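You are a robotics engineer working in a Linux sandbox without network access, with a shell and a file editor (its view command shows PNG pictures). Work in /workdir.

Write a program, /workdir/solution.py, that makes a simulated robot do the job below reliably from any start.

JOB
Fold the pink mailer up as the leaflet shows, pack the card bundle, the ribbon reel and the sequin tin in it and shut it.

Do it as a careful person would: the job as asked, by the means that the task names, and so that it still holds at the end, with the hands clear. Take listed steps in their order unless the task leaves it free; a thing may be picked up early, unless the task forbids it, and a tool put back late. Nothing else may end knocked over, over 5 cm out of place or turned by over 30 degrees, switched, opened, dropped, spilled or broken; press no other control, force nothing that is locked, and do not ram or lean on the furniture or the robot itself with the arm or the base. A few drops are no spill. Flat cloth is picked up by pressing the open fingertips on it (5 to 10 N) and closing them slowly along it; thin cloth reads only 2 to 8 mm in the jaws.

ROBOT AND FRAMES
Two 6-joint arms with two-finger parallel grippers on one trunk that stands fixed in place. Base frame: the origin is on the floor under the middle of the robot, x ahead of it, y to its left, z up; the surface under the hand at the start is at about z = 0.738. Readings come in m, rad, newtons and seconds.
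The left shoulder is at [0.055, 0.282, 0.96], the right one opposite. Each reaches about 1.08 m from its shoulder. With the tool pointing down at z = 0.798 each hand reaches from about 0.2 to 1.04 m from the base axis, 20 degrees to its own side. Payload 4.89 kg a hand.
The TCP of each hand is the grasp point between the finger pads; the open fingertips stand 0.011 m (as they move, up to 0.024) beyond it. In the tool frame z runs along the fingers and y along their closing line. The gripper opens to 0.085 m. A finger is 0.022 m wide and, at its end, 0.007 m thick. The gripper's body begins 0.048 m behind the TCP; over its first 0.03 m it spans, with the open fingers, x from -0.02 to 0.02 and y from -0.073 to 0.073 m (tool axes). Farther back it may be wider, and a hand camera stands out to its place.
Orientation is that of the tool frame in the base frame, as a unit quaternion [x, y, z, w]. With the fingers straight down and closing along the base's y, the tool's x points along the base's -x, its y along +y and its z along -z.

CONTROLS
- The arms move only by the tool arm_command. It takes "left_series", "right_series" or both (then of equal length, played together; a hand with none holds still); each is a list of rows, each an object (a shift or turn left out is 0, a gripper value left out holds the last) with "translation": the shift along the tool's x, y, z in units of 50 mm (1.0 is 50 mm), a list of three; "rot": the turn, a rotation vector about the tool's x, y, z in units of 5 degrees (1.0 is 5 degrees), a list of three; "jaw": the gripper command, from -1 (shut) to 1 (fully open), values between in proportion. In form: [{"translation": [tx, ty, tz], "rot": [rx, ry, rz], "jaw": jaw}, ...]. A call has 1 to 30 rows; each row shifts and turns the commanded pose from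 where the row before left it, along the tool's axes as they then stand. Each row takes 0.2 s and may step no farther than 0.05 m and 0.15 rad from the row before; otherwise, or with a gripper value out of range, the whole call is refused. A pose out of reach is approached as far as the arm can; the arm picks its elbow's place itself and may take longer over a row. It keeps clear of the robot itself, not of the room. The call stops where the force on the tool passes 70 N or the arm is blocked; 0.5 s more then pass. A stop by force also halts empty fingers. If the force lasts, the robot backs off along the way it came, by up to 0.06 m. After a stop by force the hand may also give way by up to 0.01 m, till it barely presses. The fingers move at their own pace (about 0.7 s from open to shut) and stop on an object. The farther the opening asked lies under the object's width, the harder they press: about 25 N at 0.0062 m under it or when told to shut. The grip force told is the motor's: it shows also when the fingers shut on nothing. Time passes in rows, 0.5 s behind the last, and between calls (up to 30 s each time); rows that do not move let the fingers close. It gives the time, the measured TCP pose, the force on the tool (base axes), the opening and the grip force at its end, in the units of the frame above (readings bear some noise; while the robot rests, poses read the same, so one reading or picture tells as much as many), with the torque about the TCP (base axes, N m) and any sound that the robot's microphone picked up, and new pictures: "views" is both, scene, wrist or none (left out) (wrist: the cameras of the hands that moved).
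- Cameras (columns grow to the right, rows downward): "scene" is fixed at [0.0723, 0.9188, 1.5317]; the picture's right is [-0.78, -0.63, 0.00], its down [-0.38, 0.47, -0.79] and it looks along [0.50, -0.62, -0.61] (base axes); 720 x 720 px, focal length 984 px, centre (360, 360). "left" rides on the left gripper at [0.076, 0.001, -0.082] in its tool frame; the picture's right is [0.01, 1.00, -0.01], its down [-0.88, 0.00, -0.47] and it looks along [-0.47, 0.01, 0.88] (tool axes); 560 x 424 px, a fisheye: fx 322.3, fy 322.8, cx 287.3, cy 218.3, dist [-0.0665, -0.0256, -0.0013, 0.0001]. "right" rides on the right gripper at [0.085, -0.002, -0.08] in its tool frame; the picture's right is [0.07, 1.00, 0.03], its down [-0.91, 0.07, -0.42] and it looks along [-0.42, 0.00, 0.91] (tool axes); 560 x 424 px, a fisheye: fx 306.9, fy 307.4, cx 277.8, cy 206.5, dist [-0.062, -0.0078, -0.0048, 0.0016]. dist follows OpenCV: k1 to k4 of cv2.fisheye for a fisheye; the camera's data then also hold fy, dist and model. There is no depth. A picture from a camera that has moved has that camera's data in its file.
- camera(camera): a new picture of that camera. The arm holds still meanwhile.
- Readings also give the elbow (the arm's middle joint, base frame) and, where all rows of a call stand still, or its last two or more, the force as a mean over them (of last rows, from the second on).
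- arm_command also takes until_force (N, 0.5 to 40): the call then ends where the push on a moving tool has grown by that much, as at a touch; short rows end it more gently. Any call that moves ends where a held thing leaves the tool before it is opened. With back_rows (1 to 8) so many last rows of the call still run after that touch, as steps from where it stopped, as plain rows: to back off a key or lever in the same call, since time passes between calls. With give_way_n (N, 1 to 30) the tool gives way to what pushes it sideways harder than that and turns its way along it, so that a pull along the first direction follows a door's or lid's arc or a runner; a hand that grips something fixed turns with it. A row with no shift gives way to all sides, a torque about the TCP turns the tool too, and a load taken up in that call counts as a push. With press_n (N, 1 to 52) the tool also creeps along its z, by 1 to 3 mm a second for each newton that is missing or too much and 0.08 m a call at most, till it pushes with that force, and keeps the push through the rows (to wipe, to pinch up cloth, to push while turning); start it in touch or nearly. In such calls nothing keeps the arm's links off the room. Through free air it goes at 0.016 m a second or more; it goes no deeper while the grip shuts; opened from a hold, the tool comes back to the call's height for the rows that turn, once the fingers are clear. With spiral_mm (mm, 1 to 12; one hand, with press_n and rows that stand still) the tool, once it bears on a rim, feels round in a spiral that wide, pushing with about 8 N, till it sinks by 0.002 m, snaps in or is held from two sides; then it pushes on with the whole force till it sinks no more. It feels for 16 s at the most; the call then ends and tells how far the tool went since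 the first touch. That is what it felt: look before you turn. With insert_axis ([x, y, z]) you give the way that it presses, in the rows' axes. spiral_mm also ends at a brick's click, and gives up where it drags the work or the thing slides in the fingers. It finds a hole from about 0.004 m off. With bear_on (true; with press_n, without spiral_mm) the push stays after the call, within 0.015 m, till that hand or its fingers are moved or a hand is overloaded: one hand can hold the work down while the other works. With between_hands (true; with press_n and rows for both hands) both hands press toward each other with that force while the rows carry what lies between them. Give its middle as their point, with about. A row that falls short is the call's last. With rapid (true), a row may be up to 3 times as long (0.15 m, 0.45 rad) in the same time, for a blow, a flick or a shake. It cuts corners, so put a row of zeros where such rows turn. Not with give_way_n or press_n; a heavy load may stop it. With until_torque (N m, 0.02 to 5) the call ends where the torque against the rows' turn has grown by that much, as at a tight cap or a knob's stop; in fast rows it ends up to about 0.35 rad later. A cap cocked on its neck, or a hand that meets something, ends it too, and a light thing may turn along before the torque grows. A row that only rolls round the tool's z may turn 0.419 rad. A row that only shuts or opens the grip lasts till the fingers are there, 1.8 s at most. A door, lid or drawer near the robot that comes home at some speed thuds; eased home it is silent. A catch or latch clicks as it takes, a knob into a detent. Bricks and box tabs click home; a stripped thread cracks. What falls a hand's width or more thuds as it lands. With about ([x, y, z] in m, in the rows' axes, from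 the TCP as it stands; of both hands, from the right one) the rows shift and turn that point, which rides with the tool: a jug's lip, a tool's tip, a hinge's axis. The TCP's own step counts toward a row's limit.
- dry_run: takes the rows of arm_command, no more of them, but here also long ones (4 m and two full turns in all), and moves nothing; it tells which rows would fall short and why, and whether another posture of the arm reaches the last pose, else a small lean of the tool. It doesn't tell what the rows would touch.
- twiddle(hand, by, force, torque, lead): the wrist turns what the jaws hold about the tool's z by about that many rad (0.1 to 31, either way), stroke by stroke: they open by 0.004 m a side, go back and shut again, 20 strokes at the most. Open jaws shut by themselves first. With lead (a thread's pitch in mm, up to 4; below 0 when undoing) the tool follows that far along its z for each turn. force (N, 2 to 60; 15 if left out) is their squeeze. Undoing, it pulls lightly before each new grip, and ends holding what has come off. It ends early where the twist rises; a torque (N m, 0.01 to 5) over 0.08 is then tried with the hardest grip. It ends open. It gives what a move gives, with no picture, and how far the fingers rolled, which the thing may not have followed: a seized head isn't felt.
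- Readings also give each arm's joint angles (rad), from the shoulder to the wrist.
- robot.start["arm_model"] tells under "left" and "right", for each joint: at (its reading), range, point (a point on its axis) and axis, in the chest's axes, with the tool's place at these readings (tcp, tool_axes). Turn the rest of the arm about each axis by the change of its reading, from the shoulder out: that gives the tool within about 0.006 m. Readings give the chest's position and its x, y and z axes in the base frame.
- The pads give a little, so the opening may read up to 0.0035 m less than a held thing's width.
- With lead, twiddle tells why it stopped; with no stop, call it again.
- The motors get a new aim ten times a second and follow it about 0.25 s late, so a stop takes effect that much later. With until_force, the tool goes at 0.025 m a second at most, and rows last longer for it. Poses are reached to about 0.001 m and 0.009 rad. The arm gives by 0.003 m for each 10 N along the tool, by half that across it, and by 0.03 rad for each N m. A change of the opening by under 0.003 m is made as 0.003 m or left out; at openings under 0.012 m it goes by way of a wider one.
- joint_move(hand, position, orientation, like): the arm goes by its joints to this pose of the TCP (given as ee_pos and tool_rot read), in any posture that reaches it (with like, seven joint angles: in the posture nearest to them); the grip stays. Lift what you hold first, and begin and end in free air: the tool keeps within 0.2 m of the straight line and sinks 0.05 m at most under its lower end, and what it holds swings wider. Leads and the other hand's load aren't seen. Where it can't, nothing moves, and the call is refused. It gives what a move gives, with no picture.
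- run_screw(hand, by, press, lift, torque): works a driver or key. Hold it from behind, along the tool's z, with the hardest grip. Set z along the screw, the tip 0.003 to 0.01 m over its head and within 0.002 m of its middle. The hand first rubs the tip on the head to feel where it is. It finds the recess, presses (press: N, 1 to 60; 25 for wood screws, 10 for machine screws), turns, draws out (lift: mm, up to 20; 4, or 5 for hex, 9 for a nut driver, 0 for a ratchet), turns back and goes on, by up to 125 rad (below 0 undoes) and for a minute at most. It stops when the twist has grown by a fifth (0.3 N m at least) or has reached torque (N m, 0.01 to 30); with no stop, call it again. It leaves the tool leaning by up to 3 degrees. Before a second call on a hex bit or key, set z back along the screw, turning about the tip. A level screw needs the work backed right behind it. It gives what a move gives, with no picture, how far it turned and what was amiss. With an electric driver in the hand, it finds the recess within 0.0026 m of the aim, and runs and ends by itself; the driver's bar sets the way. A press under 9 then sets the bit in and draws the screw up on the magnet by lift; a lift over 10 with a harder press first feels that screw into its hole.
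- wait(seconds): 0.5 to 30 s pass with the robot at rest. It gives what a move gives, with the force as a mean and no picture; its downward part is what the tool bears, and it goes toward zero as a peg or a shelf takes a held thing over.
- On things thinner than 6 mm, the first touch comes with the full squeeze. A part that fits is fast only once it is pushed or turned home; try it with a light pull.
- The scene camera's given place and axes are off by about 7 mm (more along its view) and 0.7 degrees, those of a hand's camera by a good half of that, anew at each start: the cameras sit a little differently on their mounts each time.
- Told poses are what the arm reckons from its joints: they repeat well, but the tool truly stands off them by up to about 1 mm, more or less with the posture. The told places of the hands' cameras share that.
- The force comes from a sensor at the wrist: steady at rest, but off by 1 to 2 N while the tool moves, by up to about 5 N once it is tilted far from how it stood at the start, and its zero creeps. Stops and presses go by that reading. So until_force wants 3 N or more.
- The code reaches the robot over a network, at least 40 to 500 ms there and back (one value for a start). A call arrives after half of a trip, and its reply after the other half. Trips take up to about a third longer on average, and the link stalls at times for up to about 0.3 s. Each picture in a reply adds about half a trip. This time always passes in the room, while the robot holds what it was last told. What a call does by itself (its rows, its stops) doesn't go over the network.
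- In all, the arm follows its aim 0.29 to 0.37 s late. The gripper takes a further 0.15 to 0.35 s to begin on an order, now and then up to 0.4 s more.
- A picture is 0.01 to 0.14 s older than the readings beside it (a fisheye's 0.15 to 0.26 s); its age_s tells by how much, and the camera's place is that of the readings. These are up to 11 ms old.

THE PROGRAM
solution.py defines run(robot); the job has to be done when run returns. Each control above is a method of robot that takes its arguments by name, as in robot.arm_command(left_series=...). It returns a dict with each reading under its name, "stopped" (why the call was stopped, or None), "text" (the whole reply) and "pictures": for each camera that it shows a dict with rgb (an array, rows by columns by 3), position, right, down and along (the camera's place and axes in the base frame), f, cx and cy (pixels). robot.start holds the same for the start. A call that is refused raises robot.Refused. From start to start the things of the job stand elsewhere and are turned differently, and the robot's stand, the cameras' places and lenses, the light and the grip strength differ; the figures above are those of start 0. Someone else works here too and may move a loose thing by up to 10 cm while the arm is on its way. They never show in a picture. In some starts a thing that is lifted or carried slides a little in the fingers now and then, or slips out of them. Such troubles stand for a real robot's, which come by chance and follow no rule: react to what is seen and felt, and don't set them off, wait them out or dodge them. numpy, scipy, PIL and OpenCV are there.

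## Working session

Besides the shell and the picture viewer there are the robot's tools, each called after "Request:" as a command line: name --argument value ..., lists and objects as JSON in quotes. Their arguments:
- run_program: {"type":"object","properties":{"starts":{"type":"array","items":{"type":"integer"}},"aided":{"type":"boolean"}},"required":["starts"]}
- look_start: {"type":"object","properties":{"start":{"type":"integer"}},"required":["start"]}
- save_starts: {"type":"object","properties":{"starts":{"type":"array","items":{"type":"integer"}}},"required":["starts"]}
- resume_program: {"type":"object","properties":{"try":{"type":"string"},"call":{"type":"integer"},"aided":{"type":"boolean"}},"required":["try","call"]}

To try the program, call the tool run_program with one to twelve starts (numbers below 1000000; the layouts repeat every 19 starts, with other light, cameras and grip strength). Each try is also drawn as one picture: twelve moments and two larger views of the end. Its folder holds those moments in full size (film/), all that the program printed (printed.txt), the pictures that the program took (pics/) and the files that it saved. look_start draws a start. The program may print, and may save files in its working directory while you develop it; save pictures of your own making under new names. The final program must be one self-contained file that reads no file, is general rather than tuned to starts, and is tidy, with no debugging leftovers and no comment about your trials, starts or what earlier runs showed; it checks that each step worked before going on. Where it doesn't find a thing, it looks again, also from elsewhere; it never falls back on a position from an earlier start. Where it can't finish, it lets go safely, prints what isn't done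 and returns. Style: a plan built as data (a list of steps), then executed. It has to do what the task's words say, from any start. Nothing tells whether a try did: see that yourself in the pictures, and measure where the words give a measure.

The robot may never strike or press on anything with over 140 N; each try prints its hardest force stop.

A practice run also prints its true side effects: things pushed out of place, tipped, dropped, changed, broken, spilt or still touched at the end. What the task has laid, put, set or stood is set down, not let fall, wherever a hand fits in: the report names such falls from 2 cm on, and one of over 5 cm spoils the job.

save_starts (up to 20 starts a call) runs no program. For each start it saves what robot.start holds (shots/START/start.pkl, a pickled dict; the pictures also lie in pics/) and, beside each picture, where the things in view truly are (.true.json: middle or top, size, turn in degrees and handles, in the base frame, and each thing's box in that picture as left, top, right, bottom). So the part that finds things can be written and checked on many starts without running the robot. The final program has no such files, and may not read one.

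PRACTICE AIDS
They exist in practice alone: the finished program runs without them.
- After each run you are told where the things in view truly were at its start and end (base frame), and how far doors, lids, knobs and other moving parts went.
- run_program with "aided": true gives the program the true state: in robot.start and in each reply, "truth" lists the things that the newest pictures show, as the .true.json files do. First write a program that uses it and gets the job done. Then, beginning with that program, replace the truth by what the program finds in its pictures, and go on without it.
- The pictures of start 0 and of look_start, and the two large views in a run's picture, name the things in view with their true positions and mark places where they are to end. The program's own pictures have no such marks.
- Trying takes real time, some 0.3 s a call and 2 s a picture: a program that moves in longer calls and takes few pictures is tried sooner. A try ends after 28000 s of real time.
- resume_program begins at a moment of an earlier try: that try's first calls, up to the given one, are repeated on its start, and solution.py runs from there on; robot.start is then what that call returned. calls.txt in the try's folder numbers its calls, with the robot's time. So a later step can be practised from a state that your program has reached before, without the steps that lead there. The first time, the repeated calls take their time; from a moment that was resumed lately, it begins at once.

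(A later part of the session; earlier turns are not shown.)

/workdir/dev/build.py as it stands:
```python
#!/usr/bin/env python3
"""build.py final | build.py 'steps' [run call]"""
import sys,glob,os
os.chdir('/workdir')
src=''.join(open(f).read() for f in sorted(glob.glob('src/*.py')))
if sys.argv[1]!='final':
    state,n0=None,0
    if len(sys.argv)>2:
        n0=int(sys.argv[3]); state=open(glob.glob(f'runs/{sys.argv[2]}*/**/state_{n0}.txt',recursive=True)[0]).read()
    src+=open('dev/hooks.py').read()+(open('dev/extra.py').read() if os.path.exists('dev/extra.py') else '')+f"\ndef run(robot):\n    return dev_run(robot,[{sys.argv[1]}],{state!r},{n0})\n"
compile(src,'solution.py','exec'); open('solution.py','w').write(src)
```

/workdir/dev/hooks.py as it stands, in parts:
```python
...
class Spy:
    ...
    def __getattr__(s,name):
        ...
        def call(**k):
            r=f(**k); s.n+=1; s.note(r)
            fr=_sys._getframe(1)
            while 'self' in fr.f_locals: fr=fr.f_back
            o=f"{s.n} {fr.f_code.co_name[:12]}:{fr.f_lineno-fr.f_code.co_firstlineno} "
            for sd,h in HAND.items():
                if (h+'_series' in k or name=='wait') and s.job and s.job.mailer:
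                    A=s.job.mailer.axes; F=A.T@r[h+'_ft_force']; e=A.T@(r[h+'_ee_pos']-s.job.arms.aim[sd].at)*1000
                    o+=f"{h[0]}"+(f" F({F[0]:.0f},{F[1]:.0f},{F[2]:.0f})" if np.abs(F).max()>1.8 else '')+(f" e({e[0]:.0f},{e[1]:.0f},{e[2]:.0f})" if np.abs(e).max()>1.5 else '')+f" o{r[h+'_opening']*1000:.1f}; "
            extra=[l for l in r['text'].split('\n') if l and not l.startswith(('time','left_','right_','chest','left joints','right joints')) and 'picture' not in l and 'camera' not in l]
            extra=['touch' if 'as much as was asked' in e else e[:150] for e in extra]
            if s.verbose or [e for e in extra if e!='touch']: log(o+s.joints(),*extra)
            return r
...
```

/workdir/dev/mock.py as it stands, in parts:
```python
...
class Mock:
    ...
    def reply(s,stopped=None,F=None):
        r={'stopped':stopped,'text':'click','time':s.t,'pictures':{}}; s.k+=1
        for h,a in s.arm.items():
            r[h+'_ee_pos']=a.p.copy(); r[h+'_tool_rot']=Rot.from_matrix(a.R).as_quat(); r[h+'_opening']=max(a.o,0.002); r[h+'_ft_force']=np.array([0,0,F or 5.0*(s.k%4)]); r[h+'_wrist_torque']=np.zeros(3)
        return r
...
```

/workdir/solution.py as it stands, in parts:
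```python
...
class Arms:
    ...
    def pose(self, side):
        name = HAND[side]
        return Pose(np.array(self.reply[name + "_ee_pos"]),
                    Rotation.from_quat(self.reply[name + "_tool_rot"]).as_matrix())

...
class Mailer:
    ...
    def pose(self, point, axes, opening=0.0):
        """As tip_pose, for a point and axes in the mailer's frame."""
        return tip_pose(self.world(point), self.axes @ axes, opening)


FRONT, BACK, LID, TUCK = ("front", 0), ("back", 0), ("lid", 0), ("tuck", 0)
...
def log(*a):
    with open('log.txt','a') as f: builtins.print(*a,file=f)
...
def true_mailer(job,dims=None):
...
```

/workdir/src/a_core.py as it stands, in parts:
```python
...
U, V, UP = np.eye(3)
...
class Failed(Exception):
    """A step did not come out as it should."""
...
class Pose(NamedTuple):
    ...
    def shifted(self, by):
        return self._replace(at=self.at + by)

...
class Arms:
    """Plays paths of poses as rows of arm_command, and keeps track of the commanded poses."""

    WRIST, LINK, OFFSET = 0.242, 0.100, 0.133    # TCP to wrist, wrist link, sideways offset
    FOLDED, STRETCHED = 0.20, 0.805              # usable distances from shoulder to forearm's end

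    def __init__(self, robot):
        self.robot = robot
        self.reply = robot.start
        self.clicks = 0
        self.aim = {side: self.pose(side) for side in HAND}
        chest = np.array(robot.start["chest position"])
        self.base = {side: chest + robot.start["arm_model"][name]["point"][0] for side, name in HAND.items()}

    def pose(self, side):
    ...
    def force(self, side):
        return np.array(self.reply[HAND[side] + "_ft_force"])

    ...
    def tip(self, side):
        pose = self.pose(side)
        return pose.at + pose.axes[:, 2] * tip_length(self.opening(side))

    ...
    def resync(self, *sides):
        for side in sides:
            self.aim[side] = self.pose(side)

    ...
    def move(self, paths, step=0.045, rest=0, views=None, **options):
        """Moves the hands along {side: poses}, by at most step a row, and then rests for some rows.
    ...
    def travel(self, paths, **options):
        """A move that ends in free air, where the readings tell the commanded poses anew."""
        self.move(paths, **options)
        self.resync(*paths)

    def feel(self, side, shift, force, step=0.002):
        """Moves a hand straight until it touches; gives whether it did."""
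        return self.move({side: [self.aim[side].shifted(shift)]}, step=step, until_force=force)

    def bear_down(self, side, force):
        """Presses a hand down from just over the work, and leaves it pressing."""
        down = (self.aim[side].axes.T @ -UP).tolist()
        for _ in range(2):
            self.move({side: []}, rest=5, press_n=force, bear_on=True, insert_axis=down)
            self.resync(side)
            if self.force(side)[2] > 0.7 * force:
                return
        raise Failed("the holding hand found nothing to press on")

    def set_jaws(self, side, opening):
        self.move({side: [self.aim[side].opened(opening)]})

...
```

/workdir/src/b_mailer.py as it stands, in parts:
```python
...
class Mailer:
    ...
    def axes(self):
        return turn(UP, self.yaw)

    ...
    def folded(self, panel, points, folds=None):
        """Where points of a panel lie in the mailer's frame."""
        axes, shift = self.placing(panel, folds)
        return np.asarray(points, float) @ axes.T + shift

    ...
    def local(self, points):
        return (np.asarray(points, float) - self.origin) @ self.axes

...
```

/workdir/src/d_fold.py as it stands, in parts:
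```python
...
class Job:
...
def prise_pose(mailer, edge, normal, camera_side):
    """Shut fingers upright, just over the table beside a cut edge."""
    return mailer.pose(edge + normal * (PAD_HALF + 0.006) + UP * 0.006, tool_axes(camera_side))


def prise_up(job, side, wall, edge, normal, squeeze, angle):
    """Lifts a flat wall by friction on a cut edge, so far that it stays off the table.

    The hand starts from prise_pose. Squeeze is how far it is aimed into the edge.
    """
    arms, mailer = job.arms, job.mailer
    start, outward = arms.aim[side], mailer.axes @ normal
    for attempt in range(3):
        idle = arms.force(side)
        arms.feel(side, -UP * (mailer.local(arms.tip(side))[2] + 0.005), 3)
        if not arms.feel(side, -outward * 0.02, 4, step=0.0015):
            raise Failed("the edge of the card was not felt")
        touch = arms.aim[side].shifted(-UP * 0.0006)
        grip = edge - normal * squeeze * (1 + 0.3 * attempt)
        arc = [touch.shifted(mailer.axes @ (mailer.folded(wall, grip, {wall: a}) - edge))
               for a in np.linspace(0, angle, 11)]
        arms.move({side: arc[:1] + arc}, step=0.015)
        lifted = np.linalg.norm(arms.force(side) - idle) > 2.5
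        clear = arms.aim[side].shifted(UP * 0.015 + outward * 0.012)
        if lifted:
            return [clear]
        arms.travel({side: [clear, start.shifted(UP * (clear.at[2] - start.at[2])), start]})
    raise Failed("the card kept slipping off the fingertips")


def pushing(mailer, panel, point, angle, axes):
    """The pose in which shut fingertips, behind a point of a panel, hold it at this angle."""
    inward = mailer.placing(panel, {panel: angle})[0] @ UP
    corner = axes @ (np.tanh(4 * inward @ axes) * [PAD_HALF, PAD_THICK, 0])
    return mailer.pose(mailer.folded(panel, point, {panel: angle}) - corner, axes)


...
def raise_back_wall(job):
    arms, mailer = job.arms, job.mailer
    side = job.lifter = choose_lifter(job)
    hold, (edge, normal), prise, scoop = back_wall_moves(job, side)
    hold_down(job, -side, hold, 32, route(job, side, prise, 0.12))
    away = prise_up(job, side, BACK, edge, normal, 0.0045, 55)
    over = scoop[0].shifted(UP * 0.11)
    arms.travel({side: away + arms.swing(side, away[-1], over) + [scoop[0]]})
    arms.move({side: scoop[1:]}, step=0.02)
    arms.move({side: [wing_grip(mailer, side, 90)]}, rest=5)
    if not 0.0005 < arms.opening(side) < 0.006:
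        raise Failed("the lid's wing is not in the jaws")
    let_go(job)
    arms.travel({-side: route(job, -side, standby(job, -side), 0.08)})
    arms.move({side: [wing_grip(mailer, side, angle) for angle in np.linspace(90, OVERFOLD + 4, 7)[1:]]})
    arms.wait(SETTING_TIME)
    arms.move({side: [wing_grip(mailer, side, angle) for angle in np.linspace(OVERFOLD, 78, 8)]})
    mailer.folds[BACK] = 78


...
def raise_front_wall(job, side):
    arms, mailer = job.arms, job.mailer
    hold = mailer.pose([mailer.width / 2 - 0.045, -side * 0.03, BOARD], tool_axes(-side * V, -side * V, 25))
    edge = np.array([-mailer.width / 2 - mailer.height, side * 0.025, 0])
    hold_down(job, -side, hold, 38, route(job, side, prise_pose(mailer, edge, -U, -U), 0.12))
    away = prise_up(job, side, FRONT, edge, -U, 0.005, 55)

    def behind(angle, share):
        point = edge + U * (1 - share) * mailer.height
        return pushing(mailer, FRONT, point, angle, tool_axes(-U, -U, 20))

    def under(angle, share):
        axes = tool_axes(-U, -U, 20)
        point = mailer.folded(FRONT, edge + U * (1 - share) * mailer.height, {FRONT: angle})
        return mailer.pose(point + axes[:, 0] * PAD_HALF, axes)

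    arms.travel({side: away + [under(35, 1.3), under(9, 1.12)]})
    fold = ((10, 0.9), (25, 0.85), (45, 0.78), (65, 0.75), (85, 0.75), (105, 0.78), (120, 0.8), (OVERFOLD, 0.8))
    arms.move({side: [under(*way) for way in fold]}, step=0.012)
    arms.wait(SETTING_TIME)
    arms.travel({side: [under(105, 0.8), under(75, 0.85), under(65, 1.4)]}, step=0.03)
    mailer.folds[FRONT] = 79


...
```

View /workdir/runs/012_start0/film.png

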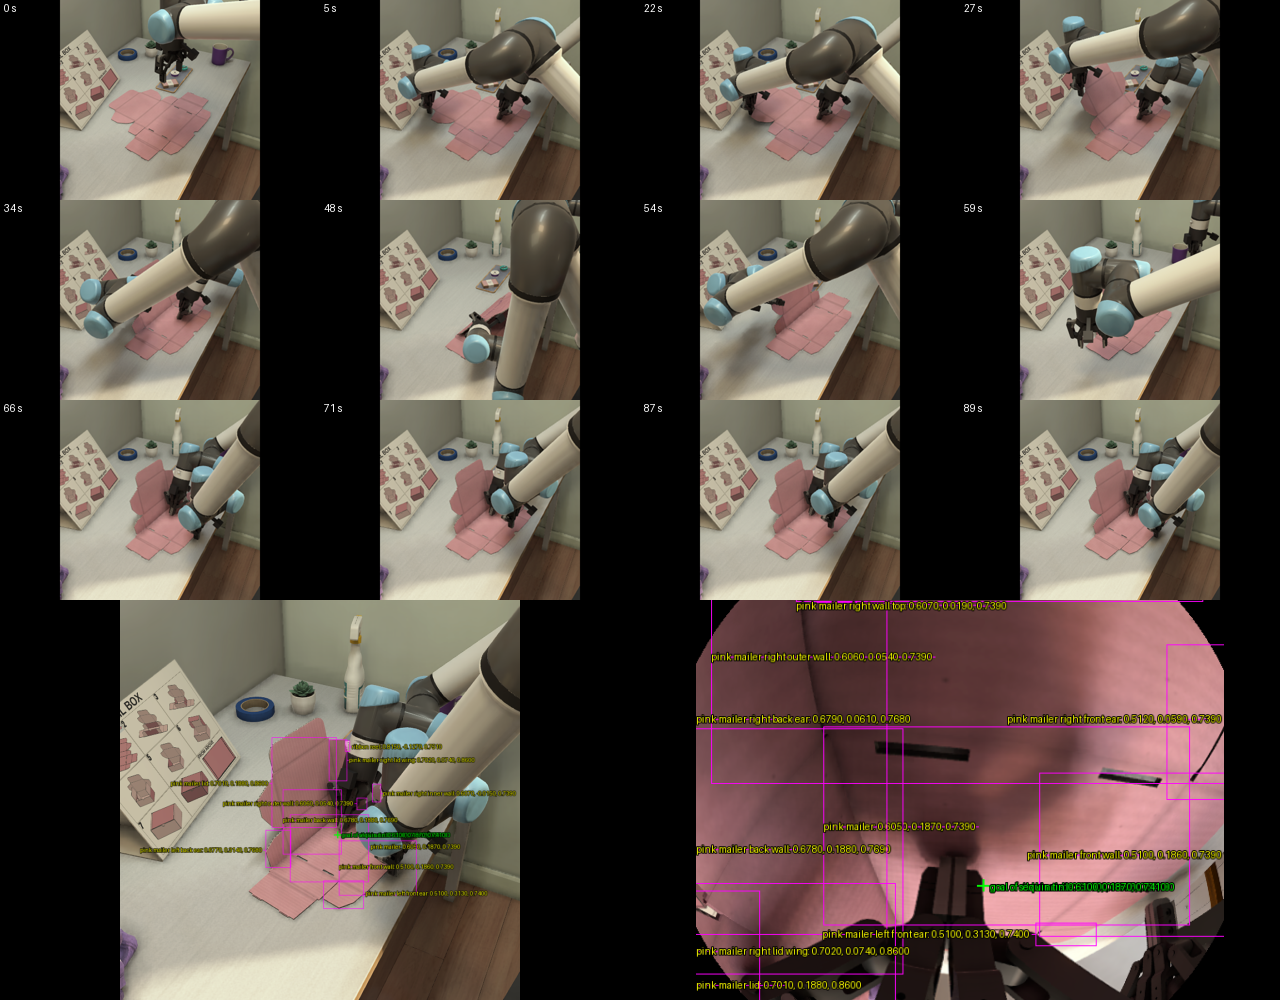

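```bash
cd /workdir && ls runs/012_start0 runs/012_start0/* | head -80; cat runs/012_start0/calls.txt | cut -c1-200 | head -40; cat dev/e1.py | head -80
```

```text
runs/012_start0/calls.txt
runs/012_start0/film.png
runs/012_start0/log.txt
runs/012_start0/printed.txt
runs/012_start0/solution.py
runs/012_start0/state_0.txt
runs/012_start0/state_17.txt
runs/012_start0/state_19.txt
runs/012_start0/state_20.txt

runs/012_start0:
calls.txt
film
film.png
log.txt
pics
printed.txt
solution.py
state_0.txt
state_17.txt
state_19.txt
state_20.txt

runs/012_start0/film:
00_0s.png
01_5s.png
02_22s.png
03_27s.png
04_34s.png
05_48s.png
06_54s.png
07_59s.png
08_66s.png
09_71s.png
10_87s.png
11_89s.png

runs/012_start0/pics:
000_left.json
000_left.png
000_right.json
000_right.png
000_scene.json
000_scene.png
029_scene.json
029_scene.png
1 3.4 s arm_command
2 5.2 s arm_command
3 7.1 s arm_command
4 9.3 s arm_command
5 15.3 s arm_command
6 17.5 s arm_command
7 19.3 s arm_command
8 21.8 s arm_command
9 27.1 s arm_command
10 30.9 s arm_command
11 33.9 s arm_command
12 35.9 s arm_command
13 37.1 s arm_command
14 39.7 s arm_command
15 41.8 s arm_command
16 48.5 s wait
17 50.9 s arm_command
18 53.6 s arm_command
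19 59.0 s arm_command
20 59.1 s camera
21 62.3 s arm_command
22 64.1 s arm_command
23 66.1 s arm_command
24 67.4 s arm_command
25 71.5 s arm_command
26 73.0 s arm_command
27 74.9 s arm_command
28 76.2 s arm_command
29 79.4 s arm_command
30 81.0 s arm_command
31 83.0 s arm_command
32 84.2 s arm_command
33 87.4 s arm_command
34 89.0 s arm_command
def run(robot):
    b=Bot(robot); M=Box((0.605,0.190),2.0,0.738,0.2035,0.128,0.063); W,H,L=M.W,M.H,M.L
    t0=time.time()
    e=-W/2-H; v=0.03
    off=(-0.011,0,0.024)
    def w(a,r=0.045): return M.at([-W/2-r*np.cos(rad(a)),v,0.001+r*np.sin(rad(a))],Rr,off)
    Rr=turn(V,-45)@frame(-UP,x=-U)
    for A,T in ((130,15),(130,30),(135,0.5),(138,0.5),(138,15)):
        b.go(right=[w(a) for a in (80,100,115,A)],step=0.02,settle=2); b.log(f'at',M)
        t1=time.time(); b.note(robot.wait(seconds=T)); b.log(f'wait {T} {time.time()-t1:.0f}',M)
        b.go(right=[w(a) for a in (100,80,65)],step=0.02,settle=2); b.log(f'back',M)
    print(time.time()-t0)
```

```bash
cd /workdir && python3 - <<'E'
import re
p='src/a_core.py'; s=open(p).read()
s=s.replace('''    def bear_down(self, side, force):''','''    def push(self, side, way, force, idle, reach):
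        """Edges a hand on until it pushes with this force more than idle; gives whether it got there."""
        for _ in range(6):
            missing = force + (self.force(side) - idle) @ way
            if abs(missing) < 0.15 * force:
                return True
            shift = min(missing * self.GIVE, reach)
            reach -= shift
            self.move({side: [self.aim[side].shifted(way * shift)]}, step=0.003)
            if reach <= 0:
                break
        return -(self.force(side) - idle) @ way > 0.7 * force

    def bear_down(self, side, force):''')
s=s.replace('''    FOLDED, STRETCHED = 0.20, 0.805              # usable distances from shoulder to forearm's end
''','''    FOLDED, STRETCHED = 0.20, 0.805              # usable distances from shoulder to forearm's end
    GIVE = 0.0004                                # how far the fingertips give sideways for each newton
''')
open(p,'w').write(s)
p='src/d_fold.py'; s=open(p).read()
a=s.index('def prise_up'); b=s.index('def pushing')
s=s[:a]+'''def prise_up(job, side, wall, edge, normal, squeeze, angle):
    """Lifts a flat wall by friction on a cut edge, so far that it stays off the table.

    The hand starts from prise_pose. Squeeze is the force on the edge.
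    """
    arms, mailer = job.arms, job.mailer
    start, outward = arms.aim[side], mailer.axes @ normal
    for attempt in range(3):
        idle = arms.force(side)
        arms.feel(side, -UP * (mailer.local(arms.tip(side))[2] + 0.005), 3)
        arms.move({side: [arms.aim[side].shifted(-UP * 0.0004 - outward * 0.008)]}, step=0.003)
        if not arms.push(side, -outward, squeeze + 2 * attempt, idle, 0.015):
            raise Failed("the edge of the card was not felt")
        arc = [arms.aim[side].shifted(mailer.axes @ (mailer.folded(wall, edge, {wall: a}) - edge)
                                      - outward * 0.003 * min(1, a / 20))
               for a in np.linspace(0, angle, 11)[1:]]
        arms.move({side: arc}, step=0.015)
        lifted = np.linalg.norm(arms.force(side) - idle) > 2.5
        clear = arms.aim[side].shifted(UP * 0.015 + outward * 0.012)
        if lifted:
            return [clear]
        arms.travel({side: [clear, start.shifted(UP * (clear.at[2] - start.at[2])), start]})
    raise Failed("the card kept slipping off the fingertips")


'''+s[b:]
s=s.replace("edge, normal, 0.0045, 55)","edge, normal, 11, 55)").replace("edge, -U, 0.005, 55)","edge, -U, 13, 55)")
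a=s.index('    def behind(angle'); b=s.index('    def under(angle, share)')
s=s[:a]+s[b:]
open(p,'w').write(s)
E
dev/build.py '(true_mailer,),(raise_front_wall,1),(true_mailer,),(fold_ears,1),(snap,),(fold_ears,-1)' 012 20
```

```text
(no output)
```

Request:
resume_program --try "012_start0" --call 20 --aided true

```text
start 0: the program ran to its end; ended at 94 s after 19 calls; force stops 0; side effects: hm mailer is still touched; picture: runs/013_start0/film.png
truly, at the start (base frame, m): pink mailer middle [0.604, 0.19, 0.739], turned -88.0 degrees; card bundle middle [0.778, -0.031, 0.751], turned 53.0 degrees; pink mailer inside top [0.609, 0.19, 0.741], turned -88.0 degrees; ribbon reel middle [0.815, -0.127, 0.751], turned 34.0 degrees; sequin tin middle [0.805, -0.198, 0.752], turned -122.0 degrees; pink mailer left front ear middle [0.506, 0.313, 0.739], turned to -0.0 degrees (shut 90.0, open 0.0); pink mailer left outer wall middle [0.599, 0.323, 0.739], turned to 0.0 degrees (shut 90.0, open 0.0); pink mailer front wall middle [0.509, 0.186, 0.739], turned to 0.0 degrees (shut 90.0, open 0.0); pink mailer left wall top middle [0.598, 0.358, 0.739], turned to 0.0 degrees (shut 90.0, open 0.0); pink mailer left inner wall middle [0.597, 0.392, 0.739], turned to 0.0 degrees (shut 90.0, open 0.0); pink mailer left back ear middle [0.694, 0.32, 0.739], turned to 0.0 degrees (shut 90.0, open 0.0); pink mailer back wall middle [0.7, 0.193, 0.739], turned to -0.0 degrees (shut 90.0, open 0.0); pink mailer right front ear middle [0.514, 0.06, 0.739], turned to -0.0 degrees (shut 90.0, open 0.0); pink mailer right outer wall middle [0.609, 0.056, 0.739], turned to 0.0 degrees (shut 90.0, open 0.0); mug middle [0.685, -0.416, 0.789], turned -142.0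 degrees; pink mailer left lid wing middle [0.789, 0.31, 0.739], turned to 0.0 degrees (shut 90.0, open 0.0)
truly, at the end (base frame, m): pink mailer middle [0.613, 0.188, 0.739], turned -92.0 degrees; card bundle middle [0.778, -0.031, 0.751], turned 53.0 degrees; pink mailer inside top [0.617, 0.188, 0.741], turned -92.0 degrees; ribbon reel middle [0.815, -0.127, 0.751], turned 34.0 degrees; sequin tin middle [0.805, -0.198, 0.752], turned -122.0 degrees; pink mailer front wall middle [0.518, 0.191, 0.739], turned to 0.2 degrees (shut 90.0, open 0.0); pink mailer back wall middle [0.686, 0.185, 0.769], turned to 73.6 degrees (shut 90.0, open 0.0); pink mailer right outer wall middle [0.608, 0.054, 0.739], turned to 0.1 degrees (shut 90.0, open 0.0); pink mailer right back ear middle [0.681, 0.058, 0.768], turned to -0.2 degrees (shut 90.0, open 0.0); pink mailer right wall top middle [0.607, 0.02, 0.739], turned to -0.0 degrees (shut 90.0, open 0.0); pink mailer lid middle [0.708, 0.184, 0.86], turned to 3.8 degrees (shut 90.0, open 0.0); pink mailer left front ear middle [0.523, 0.318, 0.74], turned to 1.1 degrees (shut 90.0, open 0.0); pink mailer right front ear middle [0.514, 0.064, 0.739], turned to 0.0 degrees (shut 90.0, open 0.0); pink mailer right lid wing middle [0.704, 0.071, 0.86], turned to -0.0 degrees (shut 90.0, open 0.0); pink mailer right inner wall middle [0.606, -0.014, 0.739], turned to -0.0 degrees (shut 90.0, open 0.0); pink mailer left back ear middle [0.69, 0.312, 0.768], turned to -0.2 degrees (shut 90.0, open 0.0)
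truly, parts that move: pink mailer left front ear turns from 90 (shut) to 0 (open) degrees: -0 at the start, -0 to 1.2 on the way, 1.1 at the end; pink mailer left outer wall turns from 90 (shut) to 0 (open) degrees: 0 at the start, 0 to 0.8 on the way, 0.1 at the end; pink mailer front wall turns from 90 (shut) to 0 (open) degrees: 0 at the start, 0 to 0.2 on the way, 0.2 at the end; pink mailer left wall top turns from 90 (shut) to 0 (open) degrees: 0 at the start, 0 to 0 on the way, 0 at the end; pink mailer left inner wall turns from 90 (shut) to 0 (open) degrees: 0 at the start, 0 to 0 on the way, 0 at the end; pink mailer left back ear turns from 90 (shut) to 0 (open) degrees: 0 at the start, -0.2 to 0.6 on the way, -0.2 at the end; pink mailer back wall turns from 90 (shut) to 0 (open) degrees: -0 at the start, -0 to 134.2 on the way, 73.6 at the end; pink mailer right front ear turns from 90 (shut) to 0 (open) degrees: -0 at the start, -0 to -0 on the way, 0 at the end
```

```bash
cd /workdir && dev/l
```

```text
/workdir/runs/013_start0
== true_mailer () t=59 real=0 call=20 B=75 lid=3 Lfe=1 |box(-2,-3,1) y-1 t0
== raise_front_wall (1,) t=59 real=0 call=20 B=75 lid=3 Lfe=1 |box(0,0,1) y-0 t0
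21 hold_down:5 l e(1,-2,2) o0.0; r o0.0; 
22 hold_down:6 r F(-10,-6,38) o0.0; 
23 prise_up:9 l F(-0,-2,2) e(-1,1,4) o0.0;  touch
24 prise_up:10 l F(-7,0,3) e(-3,0,1) o0.0; 
25 prise_up:11 l F(-10,0,4) e(-4,0,1) o0.0; |box(2,-0,1) y-0 t0
26 prise_up:11 l F(-12,1,5) e(-4,1,1) o0.0; 
27 prise_up:16 l o0.0; |box(5,-0,1) y-1 t0
28 prise_up:21 l o0.0; 
29 prise_up:9 l F(1,-0,3) e(0,-0,4) o0.0;  touch
30 prise_up:10 l F(-1,-0,2) o0.0; 
31 prise_up:11 l F(-13,0,5) e(-4,-0,1) o0.0; 
32 prise_up:16 l o0.0; |box(8,-0,1) y-2 t0
33 prise_up:21 l o0.0; 
34 prise_up:9 l e(-1,0,5) o0.0;  touch
35 prise_up:10 l o0.0; 
36 prise_up:11 l F(-7,-1,3) o0.0; 
37 prise_up:11 l F(-16,1,7) e(-5,-0,0) o0.0; 
38 prise_up:16 l o0.0; B=74 |box(11,1,1) y-3 t0
39 prise_up:21 l o0.0; 
FAILED Failed('the card kept slipping off the fingertips')
== end t=94 real=49 call=39 B=74 lid=4 Lfe=1 |box(11,1,1) y-3 t0
```

```bash
cd /workdir && python3 - <<'E'
p='dev/hooks.py'; s=open(p).read()
s=s.replace('''            extra=[l for l''','''                elif s.job and s.job.mailer and name!='camera' and np.abs(r[h+'_ft_force']).max()>6:
                    A=s.job.mailer.axes; F=A.T@r[h+'_ft_force']; d=A.T@np.subtract(r[h+'_ee_pos'],s.job.arms.reply[h+'_ee_pos'])*1000
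                    if np.abs(F-s.old.get(h,0)).max()>2.5 or np.abs(d).max()>1: o+=f"[{h[0]} F({F[0]:.0f},{F[1]:.0f},{F[2]:.0f})"+(f" d({d[0]:.0f},{d[1]:.0f},{d[2]:.0f})" if np.abs(d).max()>1 else '')+"] "; s.old[h]=F
            extra=[l for l''')
s=s.replace('''+f" o{r[h+'_opening']*1000:.1f}; "''','''+(f" o{r[h+'_opening']*1000:.1f}" if r[h+'_opening']>0.0002 else '')+"; "''')
open(p,'w').write(s)
p='src/a_core.py'; s=open(p).read()
a=s.index('    def bear_down'); b=s.index('    def set_jaws')
s=s[:a]+'''    def bear_down(self, side, force):
        """Presses a hand straight down from just over the work, and leaves it pressing."""
        down, idle = (self.aim[side].axes.T @ -UP).tolist(), self.force(side)
        path = []
        for _ in range(4):
            self.move({side: path}, step=0.002, rest=4, press_n=force, bear_on=True, insert_axis=down)
            self.resync(side)
            felt = self.force(side) - idle
            if felt[2] > 0.7 * force and np.hypot(*felt[:2]) < 0.1 * force:
                return
            path = [self.aim[side].shifted(felt * [1, 1, 0] * self.GIVE)]
        if felt[2] < 0.7 * force:
            raise Failed("the holding hand found nothing to press on")

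'''+s[b:]
open(p,'w').write(s)
E
dev/build.py '(true_mailer,),(raise_front_wall,1),(true_mailer,),(fold_ears,1),(snap,),(fold_ears,-1)' 012 20
```

```text
(no output)
```

Request:
resume_program --try "012_start0" --call 20 --aided true

```text
start 0: the program ran to its end; ended at 94 s after 19 calls; force stops 0; side effects: hm mailer is still touched; picture: runs/014_start0/film.png
truly, at the start (base frame, m): pink mailer middle [0.604, 0.19, 0.739], turned -88.0 degrees; card bundle middle [0.778, -0.031, 0.751], turned 53.0 degrees; pink mailer inside top [0.609, 0.19, 0.741], turned -88.0 degrees; ribbon reel middle [0.815, -0.127, 0.751], turned 34.0 degrees; sequin tin middle [0.805, -0.198, 0.752], turned -122.0 degrees; pink mailer left front ear middle [0.506, 0.313, 0.739], turned to -0.0 degrees (shut 90.0, open 0.0); pink mailer left outer wall middle [0.599, 0.323, 0.739], turned to 0.0 degrees (shut 90.0, open 0.0); pink mailer front wall middle [0.509, 0.186, 0.739], turned to 0.0 degrees (shut 90.0, open 0.0); pink mailer left wall top middle [0.598, 0.358, 0.739], turned to 0.0 degrees (shut 90.0, open 0.0); pink mailer left inner wall middle [0.597, 0.392, 0.739], turned to 0.0 degrees (shut 90.0, open 0.0); pink mailer left back ear middle [0.694, 0.32, 0.739], turned to 0.0 degrees (shut 90.0, open 0.0); pink mailer back wall middle [0.7, 0.193, 0.739], turned to -0.0 degrees (shut 90.0, open 0.0); pink mailer right front ear middle [0.514, 0.06, 0.739], turned to -0.0 degrees (shut 90.0, open 0.0); pink mailer right outer wall middle [0.609, 0.056, 0.739], turned to 0.0 degrees (shut 90.0, open 0.0); mug middle [0.685, -0.416, 0.789], turned -142.0 degrees; pink mailer left lid wing middle [0.789, 0.31, 0.739], turned to 0.0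 degrees (shut 90.0, open 0.0)
truly, at the end (base frame, m): pink mailer middle [0.609, 0.186, 0.739], turned -92.0 degrees; pink mailer inside top [0.614, 0.186, 0.741], turned -92.0 degrees; ribbon reel middle [0.815, -0.127, 0.751], turned 34.0 degrees; pink mailer front wall middle [0.514, 0.189, 0.739], turned to 0.0 degrees (shut 90.0, open 0.0); pink mailer back wall middle [0.682, 0.184, 0.769], turned to 73.9 degrees (shut 90.0, open 0.0); pink mailer right outer wall middle [0.606, 0.053, 0.739], turned to 0.1 degrees (shut 90.0, open 0.0); pink mailer right back ear middle [0.678, 0.057, 0.768], turned to -0.2 degrees (shut 90.0, open 0.0); pink mailer left front ear middle [0.519, 0.316, 0.74], turned to 1.1 degrees (shut 90.0, open 0.0); pink mailer right wall top middle [0.605, 0.018, 0.739], turned to -0.0 degrees (shut 90.0, open 0.0); pink mailer lid middle [0.704, 0.184, 0.86], turned to 3.7 degrees (shut 90.0, open 0.0); pink mailer right front ear middle [0.512, 0.062, 0.739], turned to 0.0 degrees (shut 90.0, open 0.0); pink mailer right lid wing middle [0.701, 0.07, 0.86], turned to -0.0 degrees (shut 90.0, open 0.0); pink mailer right inner wall middle [0.604, -0.016, 0.739], turned to -0.0 degrees (shut 90.0, open 0.0); pink mailer left back ear middle [0.685, 0.311, 0.768], turned to -0.2 degrees (shut 90.0, open 0.0); pink mailer left outer wall middle [0.613, 0.32, 0.739], turned to 0.1 degrees (shut 90.0, open 0.0); pink mailer left lid wing middle [0.707, 0.297, 0.86], turned to 1.0 degrees (shut 90.0, open 0.0)
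truly, parts that move: pink mailer left front ear turns from 90 (shut) to 0 (open) degrees: -0 at the start, -0 to 1.2 on the way, 1.1 at the end; pink mailer left outer wall turns from 90 (shut) to 0 (open) degrees: 0 at the start, 0 to 0.7 on the way, 0.1 at the end; pink mailer front wall turns from 90 (shut) to 0 (open) degrees: 0 at the start, 0 to 0.2 on the way, 0 at the end; pink mailer left wall top turns from 90 (shut) to 0 (open) degrees: 0 at the start, 0 to 0 on the way, 0 at the end; pink mailer left inner wall turns from 90 (shut) to 0 (open) degrees: 0 at the start, 0 to 0 on the way, 0 at the end; pink mailer left back ear turns from 90 (shut) to 0 (open) degrees: 0 at the start, -0.2 to 0 on the way, -0.2 at the end; pink mailer back wall turns from 90 (shut) to 0 (open) degrees: -0 at the start, -0 to 75.2 on the way, 73.9 at the end; pink mailer right front ear turns from 90 (shut) to 0 (open) degrees: -0 at the start, -0 to -0 on the way, 0 at the end
```

```bash
cd /workdir && dev/l
```

```text
/workdir/runs/014_start0
== true_mailer () t=59 real=0 call=20 B=75 lid=3 Lfe=1 |box(-2,-3,1) y-1 t0
== raise_front_wall (1,) t=59 real=0 call=20 B=75 lid=3 Lfe=1 |box(0,0,1) y-0 t0
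21 hold_down:5 l e(1,-2,2); r; 
22 hold_down:6 r F(-9,-6,36); 
23 hold_down:6 r F(1,1,38) e(4,2,0); 
24 prise_up:9 l e(-1,0,5); [r F(1,1,37)]  touch
25 prise_up:10 l F(-8,-1,4) e(-3,0,-0); 
26 prise_up:11 l F(-13,-0,5) e(-5,0,0); 
27 prise_up:16 l; |box(2,-1,1) y-0 t0
28 prise_up:21 l; 
29 prise_up:9 l e(-0,-0,5);  touch
30 prise_up:10 l F(-6,1,3) e(-2,0,0); 
31 prise_up:11 l F(-16,3,6) e(-5,0,0); 
32 prise_up:16 l; [r F(3,-4,38) d(1,-1,-0)] |box(5,-1,1) y-1 t0
33 prise_up:21 l; 
34 prise_up:9 l F(-1,1,4) e(0,0,5);  touch
35 prise_up:10 l; 
36 prise_up:11 l F(-14,-2,6) e(-5,-0,1); 
37 prise_up:11 l F(-18,-1,6) e(-6,-0,1); 
38 prise_up:16 l; |box(7,-1,1) y-3 t0
39 prise_up:21 l; 
FAILED Failed('the card kept slipping off the fingertips')
== end t=94 real=49 call=39 B=74 lid=4 Lfe=1 |box(7,-1,1) y-3 t0
```

```bash
cd /workdir && cat > dev/extra.py <<'E'

def xp(job):
    arms, mailer = job.arms, job.mailer; side=1
    arms.resync(1,-1)
    arms.aim[1]=arms.aim[1].shifted(mailer.axes@U*0.005)
    edge = np.array([-mailer.width / 2 - mailer.height, side * 0.025, 0])
    p0=arms.aim[1]
    log('axes',np.round(mailer.axes.T@arms.pose(1).axes,3).tolist(), 'tip',mailer.local(arms.tip(1)))
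    for a in (1,2,4,6,9,12,15,20):
        arms.move({1:[p0.shifted(mailer.axes @ (mailer.folded(FRONT, edge, {FRONT: a}) - edge))]})
        log(a,arms.robot.T['front wall']['now'],np.round(mailer.local(arms.tip(1))*1000,1),np.round(mailer.local(arms.tip(-1))*1000,1),mailer.axes.T@arms.force(-1),np.round(mailer.local(arms.robot.T['']['centre'])*1000,1))
E
dev/build.py '(xp,)' 014 20; sed -i 's/,20)$/,26)/' solution.py; ls runs/00*; grep -n "def run" -A28 runs/005*/solution.py | cut -c1-200
```

```text
runs/002_start4:
calls.txt
film
film.png
pics
printed.txt
solution.py

runs/003_start0:
calls.txt
film
film.png
pics
printed.txt
solution.py

runs/004_start0:
calls.txt
film
film.png
printed.txt
solution.py

runs/005_start0:
calls.txt
film
film.png
log.txt
pics
printed.txt
solution.py

runs/006_start0:
calls.txt
film
film.png
log.txt
printed.txt
solution.py

runs/007_start0:
calls.txt
film
film.png
log.txt
printed.txt
solution.py

runs/008_start0:
calls.txt
film
film.png
log.txt
printed.txt
solution.py

runs/009_start0:
calls.txt
film
film.png
log.txt
pics
printed.txt
solution.py
84:def run(robot):
85-    b=Bot(robot); M=Box((0.604,0.190),2.0,0.738,0.2035,0.128,0.063); W,H,L=M.W,M.H,M.L
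86-    t0=time.time()
87-    Rl=turn(V,10)@frame(-UP,x=V)
88-    e=-W/2-H; v=0.03
89-    Rr=frame(-UP,x=-U); off=(-0.011,0,0.024)
90-    b.go(left=[M.at([0.045,v+0.1,0.2],Rl,j=0),M.at([0.045,v,0.015],Rl,j=0)],right=[M.at([e-0.006,v-0.2,0.2],Rr,off,0),M.at([e-0.006,v,0.01],Rr,off,0)],settle=2); b.log('above',M)
91-    b.go(left=[b.cmd['left']],settle=10,press_n=20,bear_on=True); b.sync(['left']); b.log('press',M)
92-    b.go(right=[M.at([e-0.006,v,-0.005],Rr,off)],step=0.002,until_force=3); b.log('touch',M)
93-    z=tip(b,M,'right',off)[2]
94-    b.go(right=[M.at([e+0.006,v,z],Rr,off)],step=0.001,until_force=5); b.log('edge',M)
95-    q=tip(b,M,'right',off); print(q)
96-    r=-W/2-q[0]-0.001
97-    for A in ((0,2,5),(10,15),(20,25,30),(35,40,45)):
98-        b.go(right=[M.at([-W/2-r*np.cos(rad(a)),v,z+r*np.sin(rad(a))],Rr,off) for a in A],step=0.005); b.log(f'arc{A}',M)
99-    b.go(right=[M.at([e-0.01,v,0.06],Rr,off)],settle=2,views='both'); b.log('off',M)
100-    b.note(robot.wait(seconds=3)); b.log('wait',M)
101-    print(time.time()-t0)
```

Request:
resume_program --try "014_start0" --call 26 --aided true

```text
start 0: the program ran to its end; ended at 79 s after 8 calls; force stops 0; side effects: hm mailer is still touched; hm mailer front is still touched; picture: runs/015_start0/film.png
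truly, at the start (base frame, m): pink mailer middle [0.604, 0.19, 0.739], turned -88.0 degrees; card bundle middle [0.778, -0.031, 0.751], turned 53.0 degrees; pink mailer inside top [0.609, 0.19, 0.741], turned -88.0 degrees; ribbon reel middle [0.815, -0.127, 0.751], turned 34.0 degrees; sequin tin middle [0.805, -0.198, 0.752], turned -122.0 degrees; pink mailer left front ear middle [0.506, 0.313, 0.739], turned to -0.0 degrees (shut 90.0, open 0.0); pink mailer left outer wall middle [0.599, 0.323, 0.739], turned to 0.0 degrees (shut 90.0, open 0.0); pink mailer front wall middle [0.509, 0.186, 0.739], turned to 0.0 degrees (shut 90.0, open 0.0); pink mailer left wall top middle [0.598, 0.358, 0.739], turned to 0.0 degrees (shut 90.0, open 0.0); pink mailer left inner wall middle [0.597, 0.392, 0.739], turned to 0.0 degrees (shut 90.0, open 0.0); pink mailer left back ear middle [0.694, 0.32, 0.739], turned to 0.0 degrees (shut 90.0, open 0.0); pink mailer back wall middle [0.7, 0.193, 0.739], turned to -0.0 degrees (shut 90.0, open 0.0); pink mailer right front ear middle [0.514, 0.06, 0.739], turned to -0.0 degrees (shut 90.0, open 0.0); pink mailer right outer wall middle [0.609, 0.056, 0.739], turned to 0.0 degrees (shut 90.0, open 0.0); mug middle [0.685, -0.416, 0.789], turned -142.0 degrees; pink mailer left lid wing middle [0.789, 0.31, 0.739], turned to 0.0 degrees (shut 90.0, open 0.0)
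truly, at the end (base frame, m): pink mailer middle [0.603, 0.187, 0.739], turned -89.0 degrees; pink mailer inside top [0.607, 0.187, 0.741], turned -89.0 degrees; ribbon reel middle [0.815, -0.127, 0.751], turned 34.0 degrees; pink mailer front wall middle [0.509, 0.185, 0.749], turned to 18.4 degrees (shut 90.0, open 0.0); pink mailer back wall middle [0.675, 0.188, 0.77], turned to 75.2 degrees (shut 90.0, open 0.0); pink mailer right outer wall middle [0.605, 0.053, 0.739], turned to 0.0 degrees (shut 90.0, open 0.0); pink mailer right back ear middle [0.677, 0.061, 0.768], turned to -0.2 degrees (shut 90.0, open 0.0); pink mailer left front ear middle [0.508, 0.312, 0.749], turned to 1.2 degrees (shut 90.0, open 0.0); pink mailer lid middle [0.695, 0.188, 0.861], turned to 3.4 degrees (shut 90.0, open 0.0); pink mailer right wall top middle [0.606, 0.019, 0.739], turned to -0.0 degrees (shut 90.0, open 0.0); pink mailer right lid wing middle [0.697, 0.075, 0.861], turned to -0.0 degrees (shut 90.0, open 0.0); pink mailer right front ear middle [0.512, 0.058, 0.749], turned to 0.0 degrees (shut 90.0, open 0.0); pink mailer left back ear middle [0.672, 0.315, 0.768], turned to -0.2 degrees (shut 90.0, open 0.0); pink mailer left outer wall middle [0.6, 0.32, 0.739], turned to 0.7 degrees (shut 90.0, open 0.0); pink mailer left lid wing middle [0.693, 0.302, 0.861], turned to 1.0 degrees (shut 90.0, open 0.0); pink mailer left wall top middle [0.6, 0.355, 0.74], turned to 0.0 degrees (shut 90.0, open 0.0)
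truly, parts that move: pink mailer left front ear turns from 90 (shut) to 0 (open) degrees: -0 at the start, -0 to 1.2 on the way, 1.2 at the end; pink mailer left outer wall turns from 90 (shut) to 0 (open) degrees: 0 at the start, 0 to 0.7 on the way, 0.7 at the end; pink mailer front wall turns from 90 (shut) to 0 (open) degrees: 0 at the start, 0 to 18.4 on the way, 18.4 at the end; pink mailer left wall top turns from 90 (shut) to 0 (open) degrees: 0 at the start, 0 to 0 on the way, 0 at the end; pink mailer left inner wall turns from 90 (shut) to 0 (open) degrees: 0 at the start, 0 to 0 on the way, 0 at the end; pink mailer left back ear turns from 90 (shut) to 0 (open) degrees: 0 at the start, -0.2 to 0 on the way, -0.2 at the end; pink mailer back wall turns from 90 (shut) to 0 (open) degrees: -0 at the start, -0 to 75.2 on the way, 75.2 at the end; pink mailer right front ear turns from 90 (shut) to 0 (open) degrees: -0 at the start, -0 to -0 on the way, 0 at the end
```

```bash
cd /workdir && dev/l
```

```text
/workdir/runs/015_start0
== xp () t=70 real=0 call=26 B=75 lid=3 Lfe=1 |box(0,0,1) y-0 t0
axes [[-1.0, -0.001, -0.008], [-0.001, 1.0, 0.0], [0.008, 0.0, -1.0]] tip [-0.13822054  0.02391104 -0.00042588]
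27 xp:8 l F(-14,2,3) e(-5,-0,-1); [r F(2,1,37)] 
1 0.0 [-138.1   23.8   -0.4] [ 19.2 -31.2   6.5] [ 1.61647619  0.76616234 36.8       ] [0.  0.  1.3]
28 xp:8 l F(-11,-1,-1) e(-5,0,-2); 
2 0.1 [-138.    24.    -0.3] [ 19.4 -31.2   6.5] [ 1.61857998  0.86614021 36.8       ] [0.  0.  1.3]
29 xp:8 l F(-12,-0,-0) e(-5,0,-2); F=2
4 2.2 [-137.8   24.3    2. ] [ 19.4 -31.2   6.5] [ 2.02480281  1.15765866 36.6       ] [0.  0.  1.3]
30 xp:8 l F(-13,2,-1) e(-5,0,-2); F=4
6 3.7 [-137.7   24.2    3.7] [ 19.5 -31.2   6.5] [ 2.01638766  0.75774719 37.        ] [0.  0.  1.3]
31 xp:8 l F(-13,2,-1) e(-4,0,-2); F=7
9 7.4 [-137.1   24.4    7.8] [ 19.5 -31.2   6.5] [ 2.31632126  0.75143583 36.5       ] [0.  0.  1.3]
32 xp:8 l F(-13,2,-1) e(-4,0,-2); F=10
12 9.9 [-136.6   24.3   10.4] [ 19.6 -31.2   6.5] [ 2.41629913  0.74933204 36.8       ] [0.  0.  1.3]
33 xp:8 l F(-12,2,-2) e(-4,1,-3); F=12
15 12.5 [-136.1   24.5   13.1] [ 19.6 -31.2   6.5] [ 2.10795038  0.35573193 36.9       ] [0.  0.  1.3]
34 xp:8 l F(-12,0,-1) e(-5,1,-2); F=18
20 18.4 [-134.5   24.7   19.4] [ 19.8 -31.2   6.5] [ 2.62256623  1.04505807 36.8       ] [ 1.  -0.   1.3]
== end t=79 real=16 call=34 F=18 B=75 lid=3 Lfe=1 |box(1,-0,1) y-0 t0
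```

```bash
cd /workdir && cat > dev/extra.py <<'E'

def xp(job):
    arms, mailer = job.arms, job.mailer; side=1
    arms.resync(1,-1); arms.robot.verbose=False
    edge = np.array([-mailer.width / 2 - mailer.height, side * 0.025, 0])
    for F,step,dz in ((13,.006,.0004),(13,.002,.0004),(10,.006,.0004),(10,.002,.0004),(7,.002,.0004),(10,.002,.0012),(10,.002,-.0003),(16,.002,.0004),(16,.006,.0004),(20,.002,.0004)):
        true_mailer(job); outward=mailer.axes@-U
        start=prise_pose(mailer, edge, -U, -U)
        arms.travel({1:[start]})
        idle = arms.force(side)
        arms.feel(side, -UP * (mailer.local(arms.tip(side))[2] + 0.005), 3)
        z0=mailer.local(arms.tip(1))[2]
        arms.move({side: [arms.aim[side].shifted(-UP * dz - outward * 0.008)]}, step=0.003)
        arms.push(side, -outward, F, idle, 0.015)
        f0=mailer.axes.T@(arms.force(1)-idle)
        p0=arms.aim[1]
        arms.move({1:[p0.shifted(mailer.axes @ (mailer.folded(FRONT, edge, {FRONT: a}) - edge)) for a in (5,10,15)]},step=step,rest=3)
        a=arms.robot.T['front wall']['now']
        log(F,step,dz,'z0',round(z0*1000,1),'f0',np.round(f0,1),'ang',a,'slip',round((mailer.local(arms.tip(1))[2]-z0-mailer.height*np.sin(np.radians(a)))*1000,1),np.round(mailer.axes.T@(arms.force(1)-idle),1),np.round(mailer.local(arms.robot.T['']['centre'])*1000,1))
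        arms.move({1:[arms.aim[1].shifted(outward*0.015)]})
E
dev/build.py '(xp,)' 014 20; sed -i 's/,20)$/,23)/' solution.py
```

```text
(no output)
```

Request:
resume_program --try "014_start0" --call 23 --aided true

```text
start 0: the program ran to its end; ended at 161 s after 62 calls; force stops 0; side effects: hm mailer is still touched; picture: runs/016_start0/film.png
truly, at the start (base frame, m): pink mailer middle [0.604, 0.19, 0.739], turned -88.0 degrees; card bundle middle [0.778, -0.031, 0.751], turned 53.0 degrees; pink mailer inside top [0.609, 0.19, 0.741], turned -88.0 degrees; ribbon reel middle [0.815, -0.127, 0.751], turned 34.0 degrees; sequin tin middle [0.805, -0.198, 0.752], turned -122.0 degrees; pink mailer left front ear middle [0.506, 0.313, 0.739], turned to -0.0 degrees (shut 90.0, open 0.0); pink mailer left outer wall middle [0.599, 0.323, 0.739], turned to 0.0 degrees (shut 90.0, open 0.0); pink mailer front wall middle [0.509, 0.186, 0.739], turned to 0.0 degrees (shut 90.0, open 0.0); pink mailer left wall top middle [0.598, 0.358, 0.739], turned to 0.0 degrees (shut 90.0, open 0.0); pink mailer left inner wall middle [0.597, 0.392, 0.739], turned to 0.0 degrees (shut 90.0, open 0.0); pink mailer left back ear middle [0.694, 0.32, 0.739], turned to 0.0 degrees (shut 90.0, open 0.0); pink mailer back wall middle [0.7, 0.193, 0.739], turned to -0.0 degrees (shut 90.0, open 0.0); pink mailer right front ear middle [0.514, 0.06, 0.739], turned to -0.0 degrees (shut 90.0, open 0.0); pink mailer right outer wall middle [0.609, 0.056, 0.739], turned to 0.0 degrees (shut 90.0, open 0.0); mug middle [0.685, -0.416, 0.789], turned -142.0 degrees; pink mailer left lid wing middle [0.789, 0.31, 0.739], turned to 0.0 degrees (shut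 90.0, open 0.0)
truly, at the end (base frame, m): pink mailer middle [0.606, 0.186, 0.739], turned -91.0 degrees; pink mailer inside top [0.611, 0.186, 0.741], turned -91.0 degrees; ribbon reel middle [0.815, -0.127, 0.751], turned 34.0 degrees; pink mailer front wall middle [0.511, 0.188, 0.739], turned to 0.1 degrees (shut 90.0, open 0.0); pink mailer back wall middle [0.679, 0.186, 0.769], turned to 74.5 degrees (shut 90.0, open 0.0); pink mailer right outer wall middle [0.605, 0.053, 0.739], turned to 0.0 degrees (shut 90.0, open 0.0); pink mailer right back ear middle [0.677, 0.059, 0.768], turned to -0.2 degrees (shut 90.0, open 0.0); pink mailer left front ear middle [0.514, 0.314, 0.74], turned to 1.1 degrees (shut 90.0, open 0.0); pink mailer lid middle [0.7, 0.185, 0.861], turned to 3.6 degrees (shut 90.0, open 0.0); pink mailer right wall top middle [0.604, 0.018, 0.739], turned to -0.0 degrees (shut 90.0, open 0.0); pink mailer right lid wing middle [0.699, 0.072, 0.861], turned to -0.0 degrees (shut 90.0, open 0.0); pink mailer right front ear middle [0.511, 0.061, 0.739], turned to 0.0 degrees (shut 90.0, open 0.0); pink mailer right inner wall middle [0.604, -0.016, 0.739], turned to -0.0 degrees (shut 90.0, open 0.0); pink mailer left back ear middle [0.68, 0.312, 0.768], turned to -0.2 degrees (shut 90.0, open 0.0); pink mailer left outer wall middle [0.608, 0.32, 0.739], turned to 0.3 degrees (shut 90.0, open 0.0); pink mailer left lid wing middle [0.701, 0.299, 0.861], turned to 1.0 degrees (shut 90.0, open 0.0)
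truly, parts that move: pink mailer left front ear turns from 90 (shut) to 0 (open) degrees: -0 at the start, -0 to 1.2 on the way, 1.1 at the end; pink mailer left outer wall turns from 90 (shut) to 0 (open) degrees: 0 at the start, 0 to 0.7 on the way, 0.3 at the end; pink mailer front wall turns from 90 (shut) to 0 (open) degrees: 0 at the start, 0 to 13.1 on the way, 0.1 at the end; pink mailer left wall top turns from 90 (shut) to 0 (open) degrees: 0 at the start, 0 to 0 on the way, 0 at the end; pink mailer left inner wall turns from 90 (shut) to 0 (open) degrees: 0 at the start, 0 to 0 on the way, 0 at the end; pink mailer left back ear turns from 90 (shut) to 0 (open) degrees: 0 at the start, -0.2 to 0 on the way, -0.2 at the end; pink mailer back wall turns from 90 (shut) to 0 (open) degrees: -0 at the start, -0 to 75.2 on the way, 74.5 at the end; pink mailer right front ear turns from 90 (shut) to 0 (open) degrees: -0 at the start, -0 to -0 on the way, 0 at the end
```

```bash
cd /workdir && dev/l
```

```text
/workdir/runs/016_start0
== xp () t=66 real=0 call=23 B=75 lid=3 Lfe=1 |box(0,0,1) y-0 t0
13 0.006 0.0004 z0 -0.4 f0 [-14.    0.2   5.5] ang 13.1 slip 0.1 [-9.3 -0.1 -2.8] [0.  0.  1.3]
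13 0.002 0.0004 z0 -0.1 f0 [-13.7  -0.2   5.4] ang 12.3 slip 0.1 [-10.   -0.6  -2.7] [ 1.  -0.   1.3]
10 0.006 0.0004 z0 -0.6 f0 [-10.3  -0.5   3.6] ang 0.0 slip 15.8 [ 0.5  0.2 -0.7] [0.  0.  1.3]
10 0.002 0.0004 z0 -0.4 f0 [-8.9  0.2  3.7] ang 0.0 slip 15.7 [-0.4 -0.8 -0.3] [0.  0.  1.3]
7 0.002 0.0004 z0 -0.1 f0 [-7.   1.2  3.7] ang 0.1 slip 15.4 [ 0.2 -0.3  0.1] [0.  0.  1.3]
10 0.002 0.0012 z0 -0.4 f0 [-9.2  0.   7.4] ang 11.7 slip 0.3 [-7.1 -0.6 -2.2] [0.  0.  1.3]
10 0.002 -0.0003 z0 -0.1 f0 [-8.9 -0.3  0.8] ang 12.7 slip -0.0 [-9.8  0.1 -2.6] [0.  0.  1.3]
16 0.002 0.0004 z0 -0.5 f0 [-16.3   1.1   5.3] ang 12.7 slip 0.2 [-10.    0.1  -2.9] [ 2.  -1.   1.3]
16 0.006 0.0004 z0 -0.1 f0 [-15.8  -1.6   6.6] ang 12.8 slip -0.3 [-11.1   1.2  -2.2] [ 1.  -0.   1.3]
20 0.002 0.0004 z0 -0.0 f0 [-19.3   0.6   5.7] ang 12.6 slip -0.0 [-15.    1.1  -2.1] [0.  0.  1.3]
== end t=161 real=147 call=85 B=74 lid=4 Lfe=1 |box(0,0,1) y-1 t0
```

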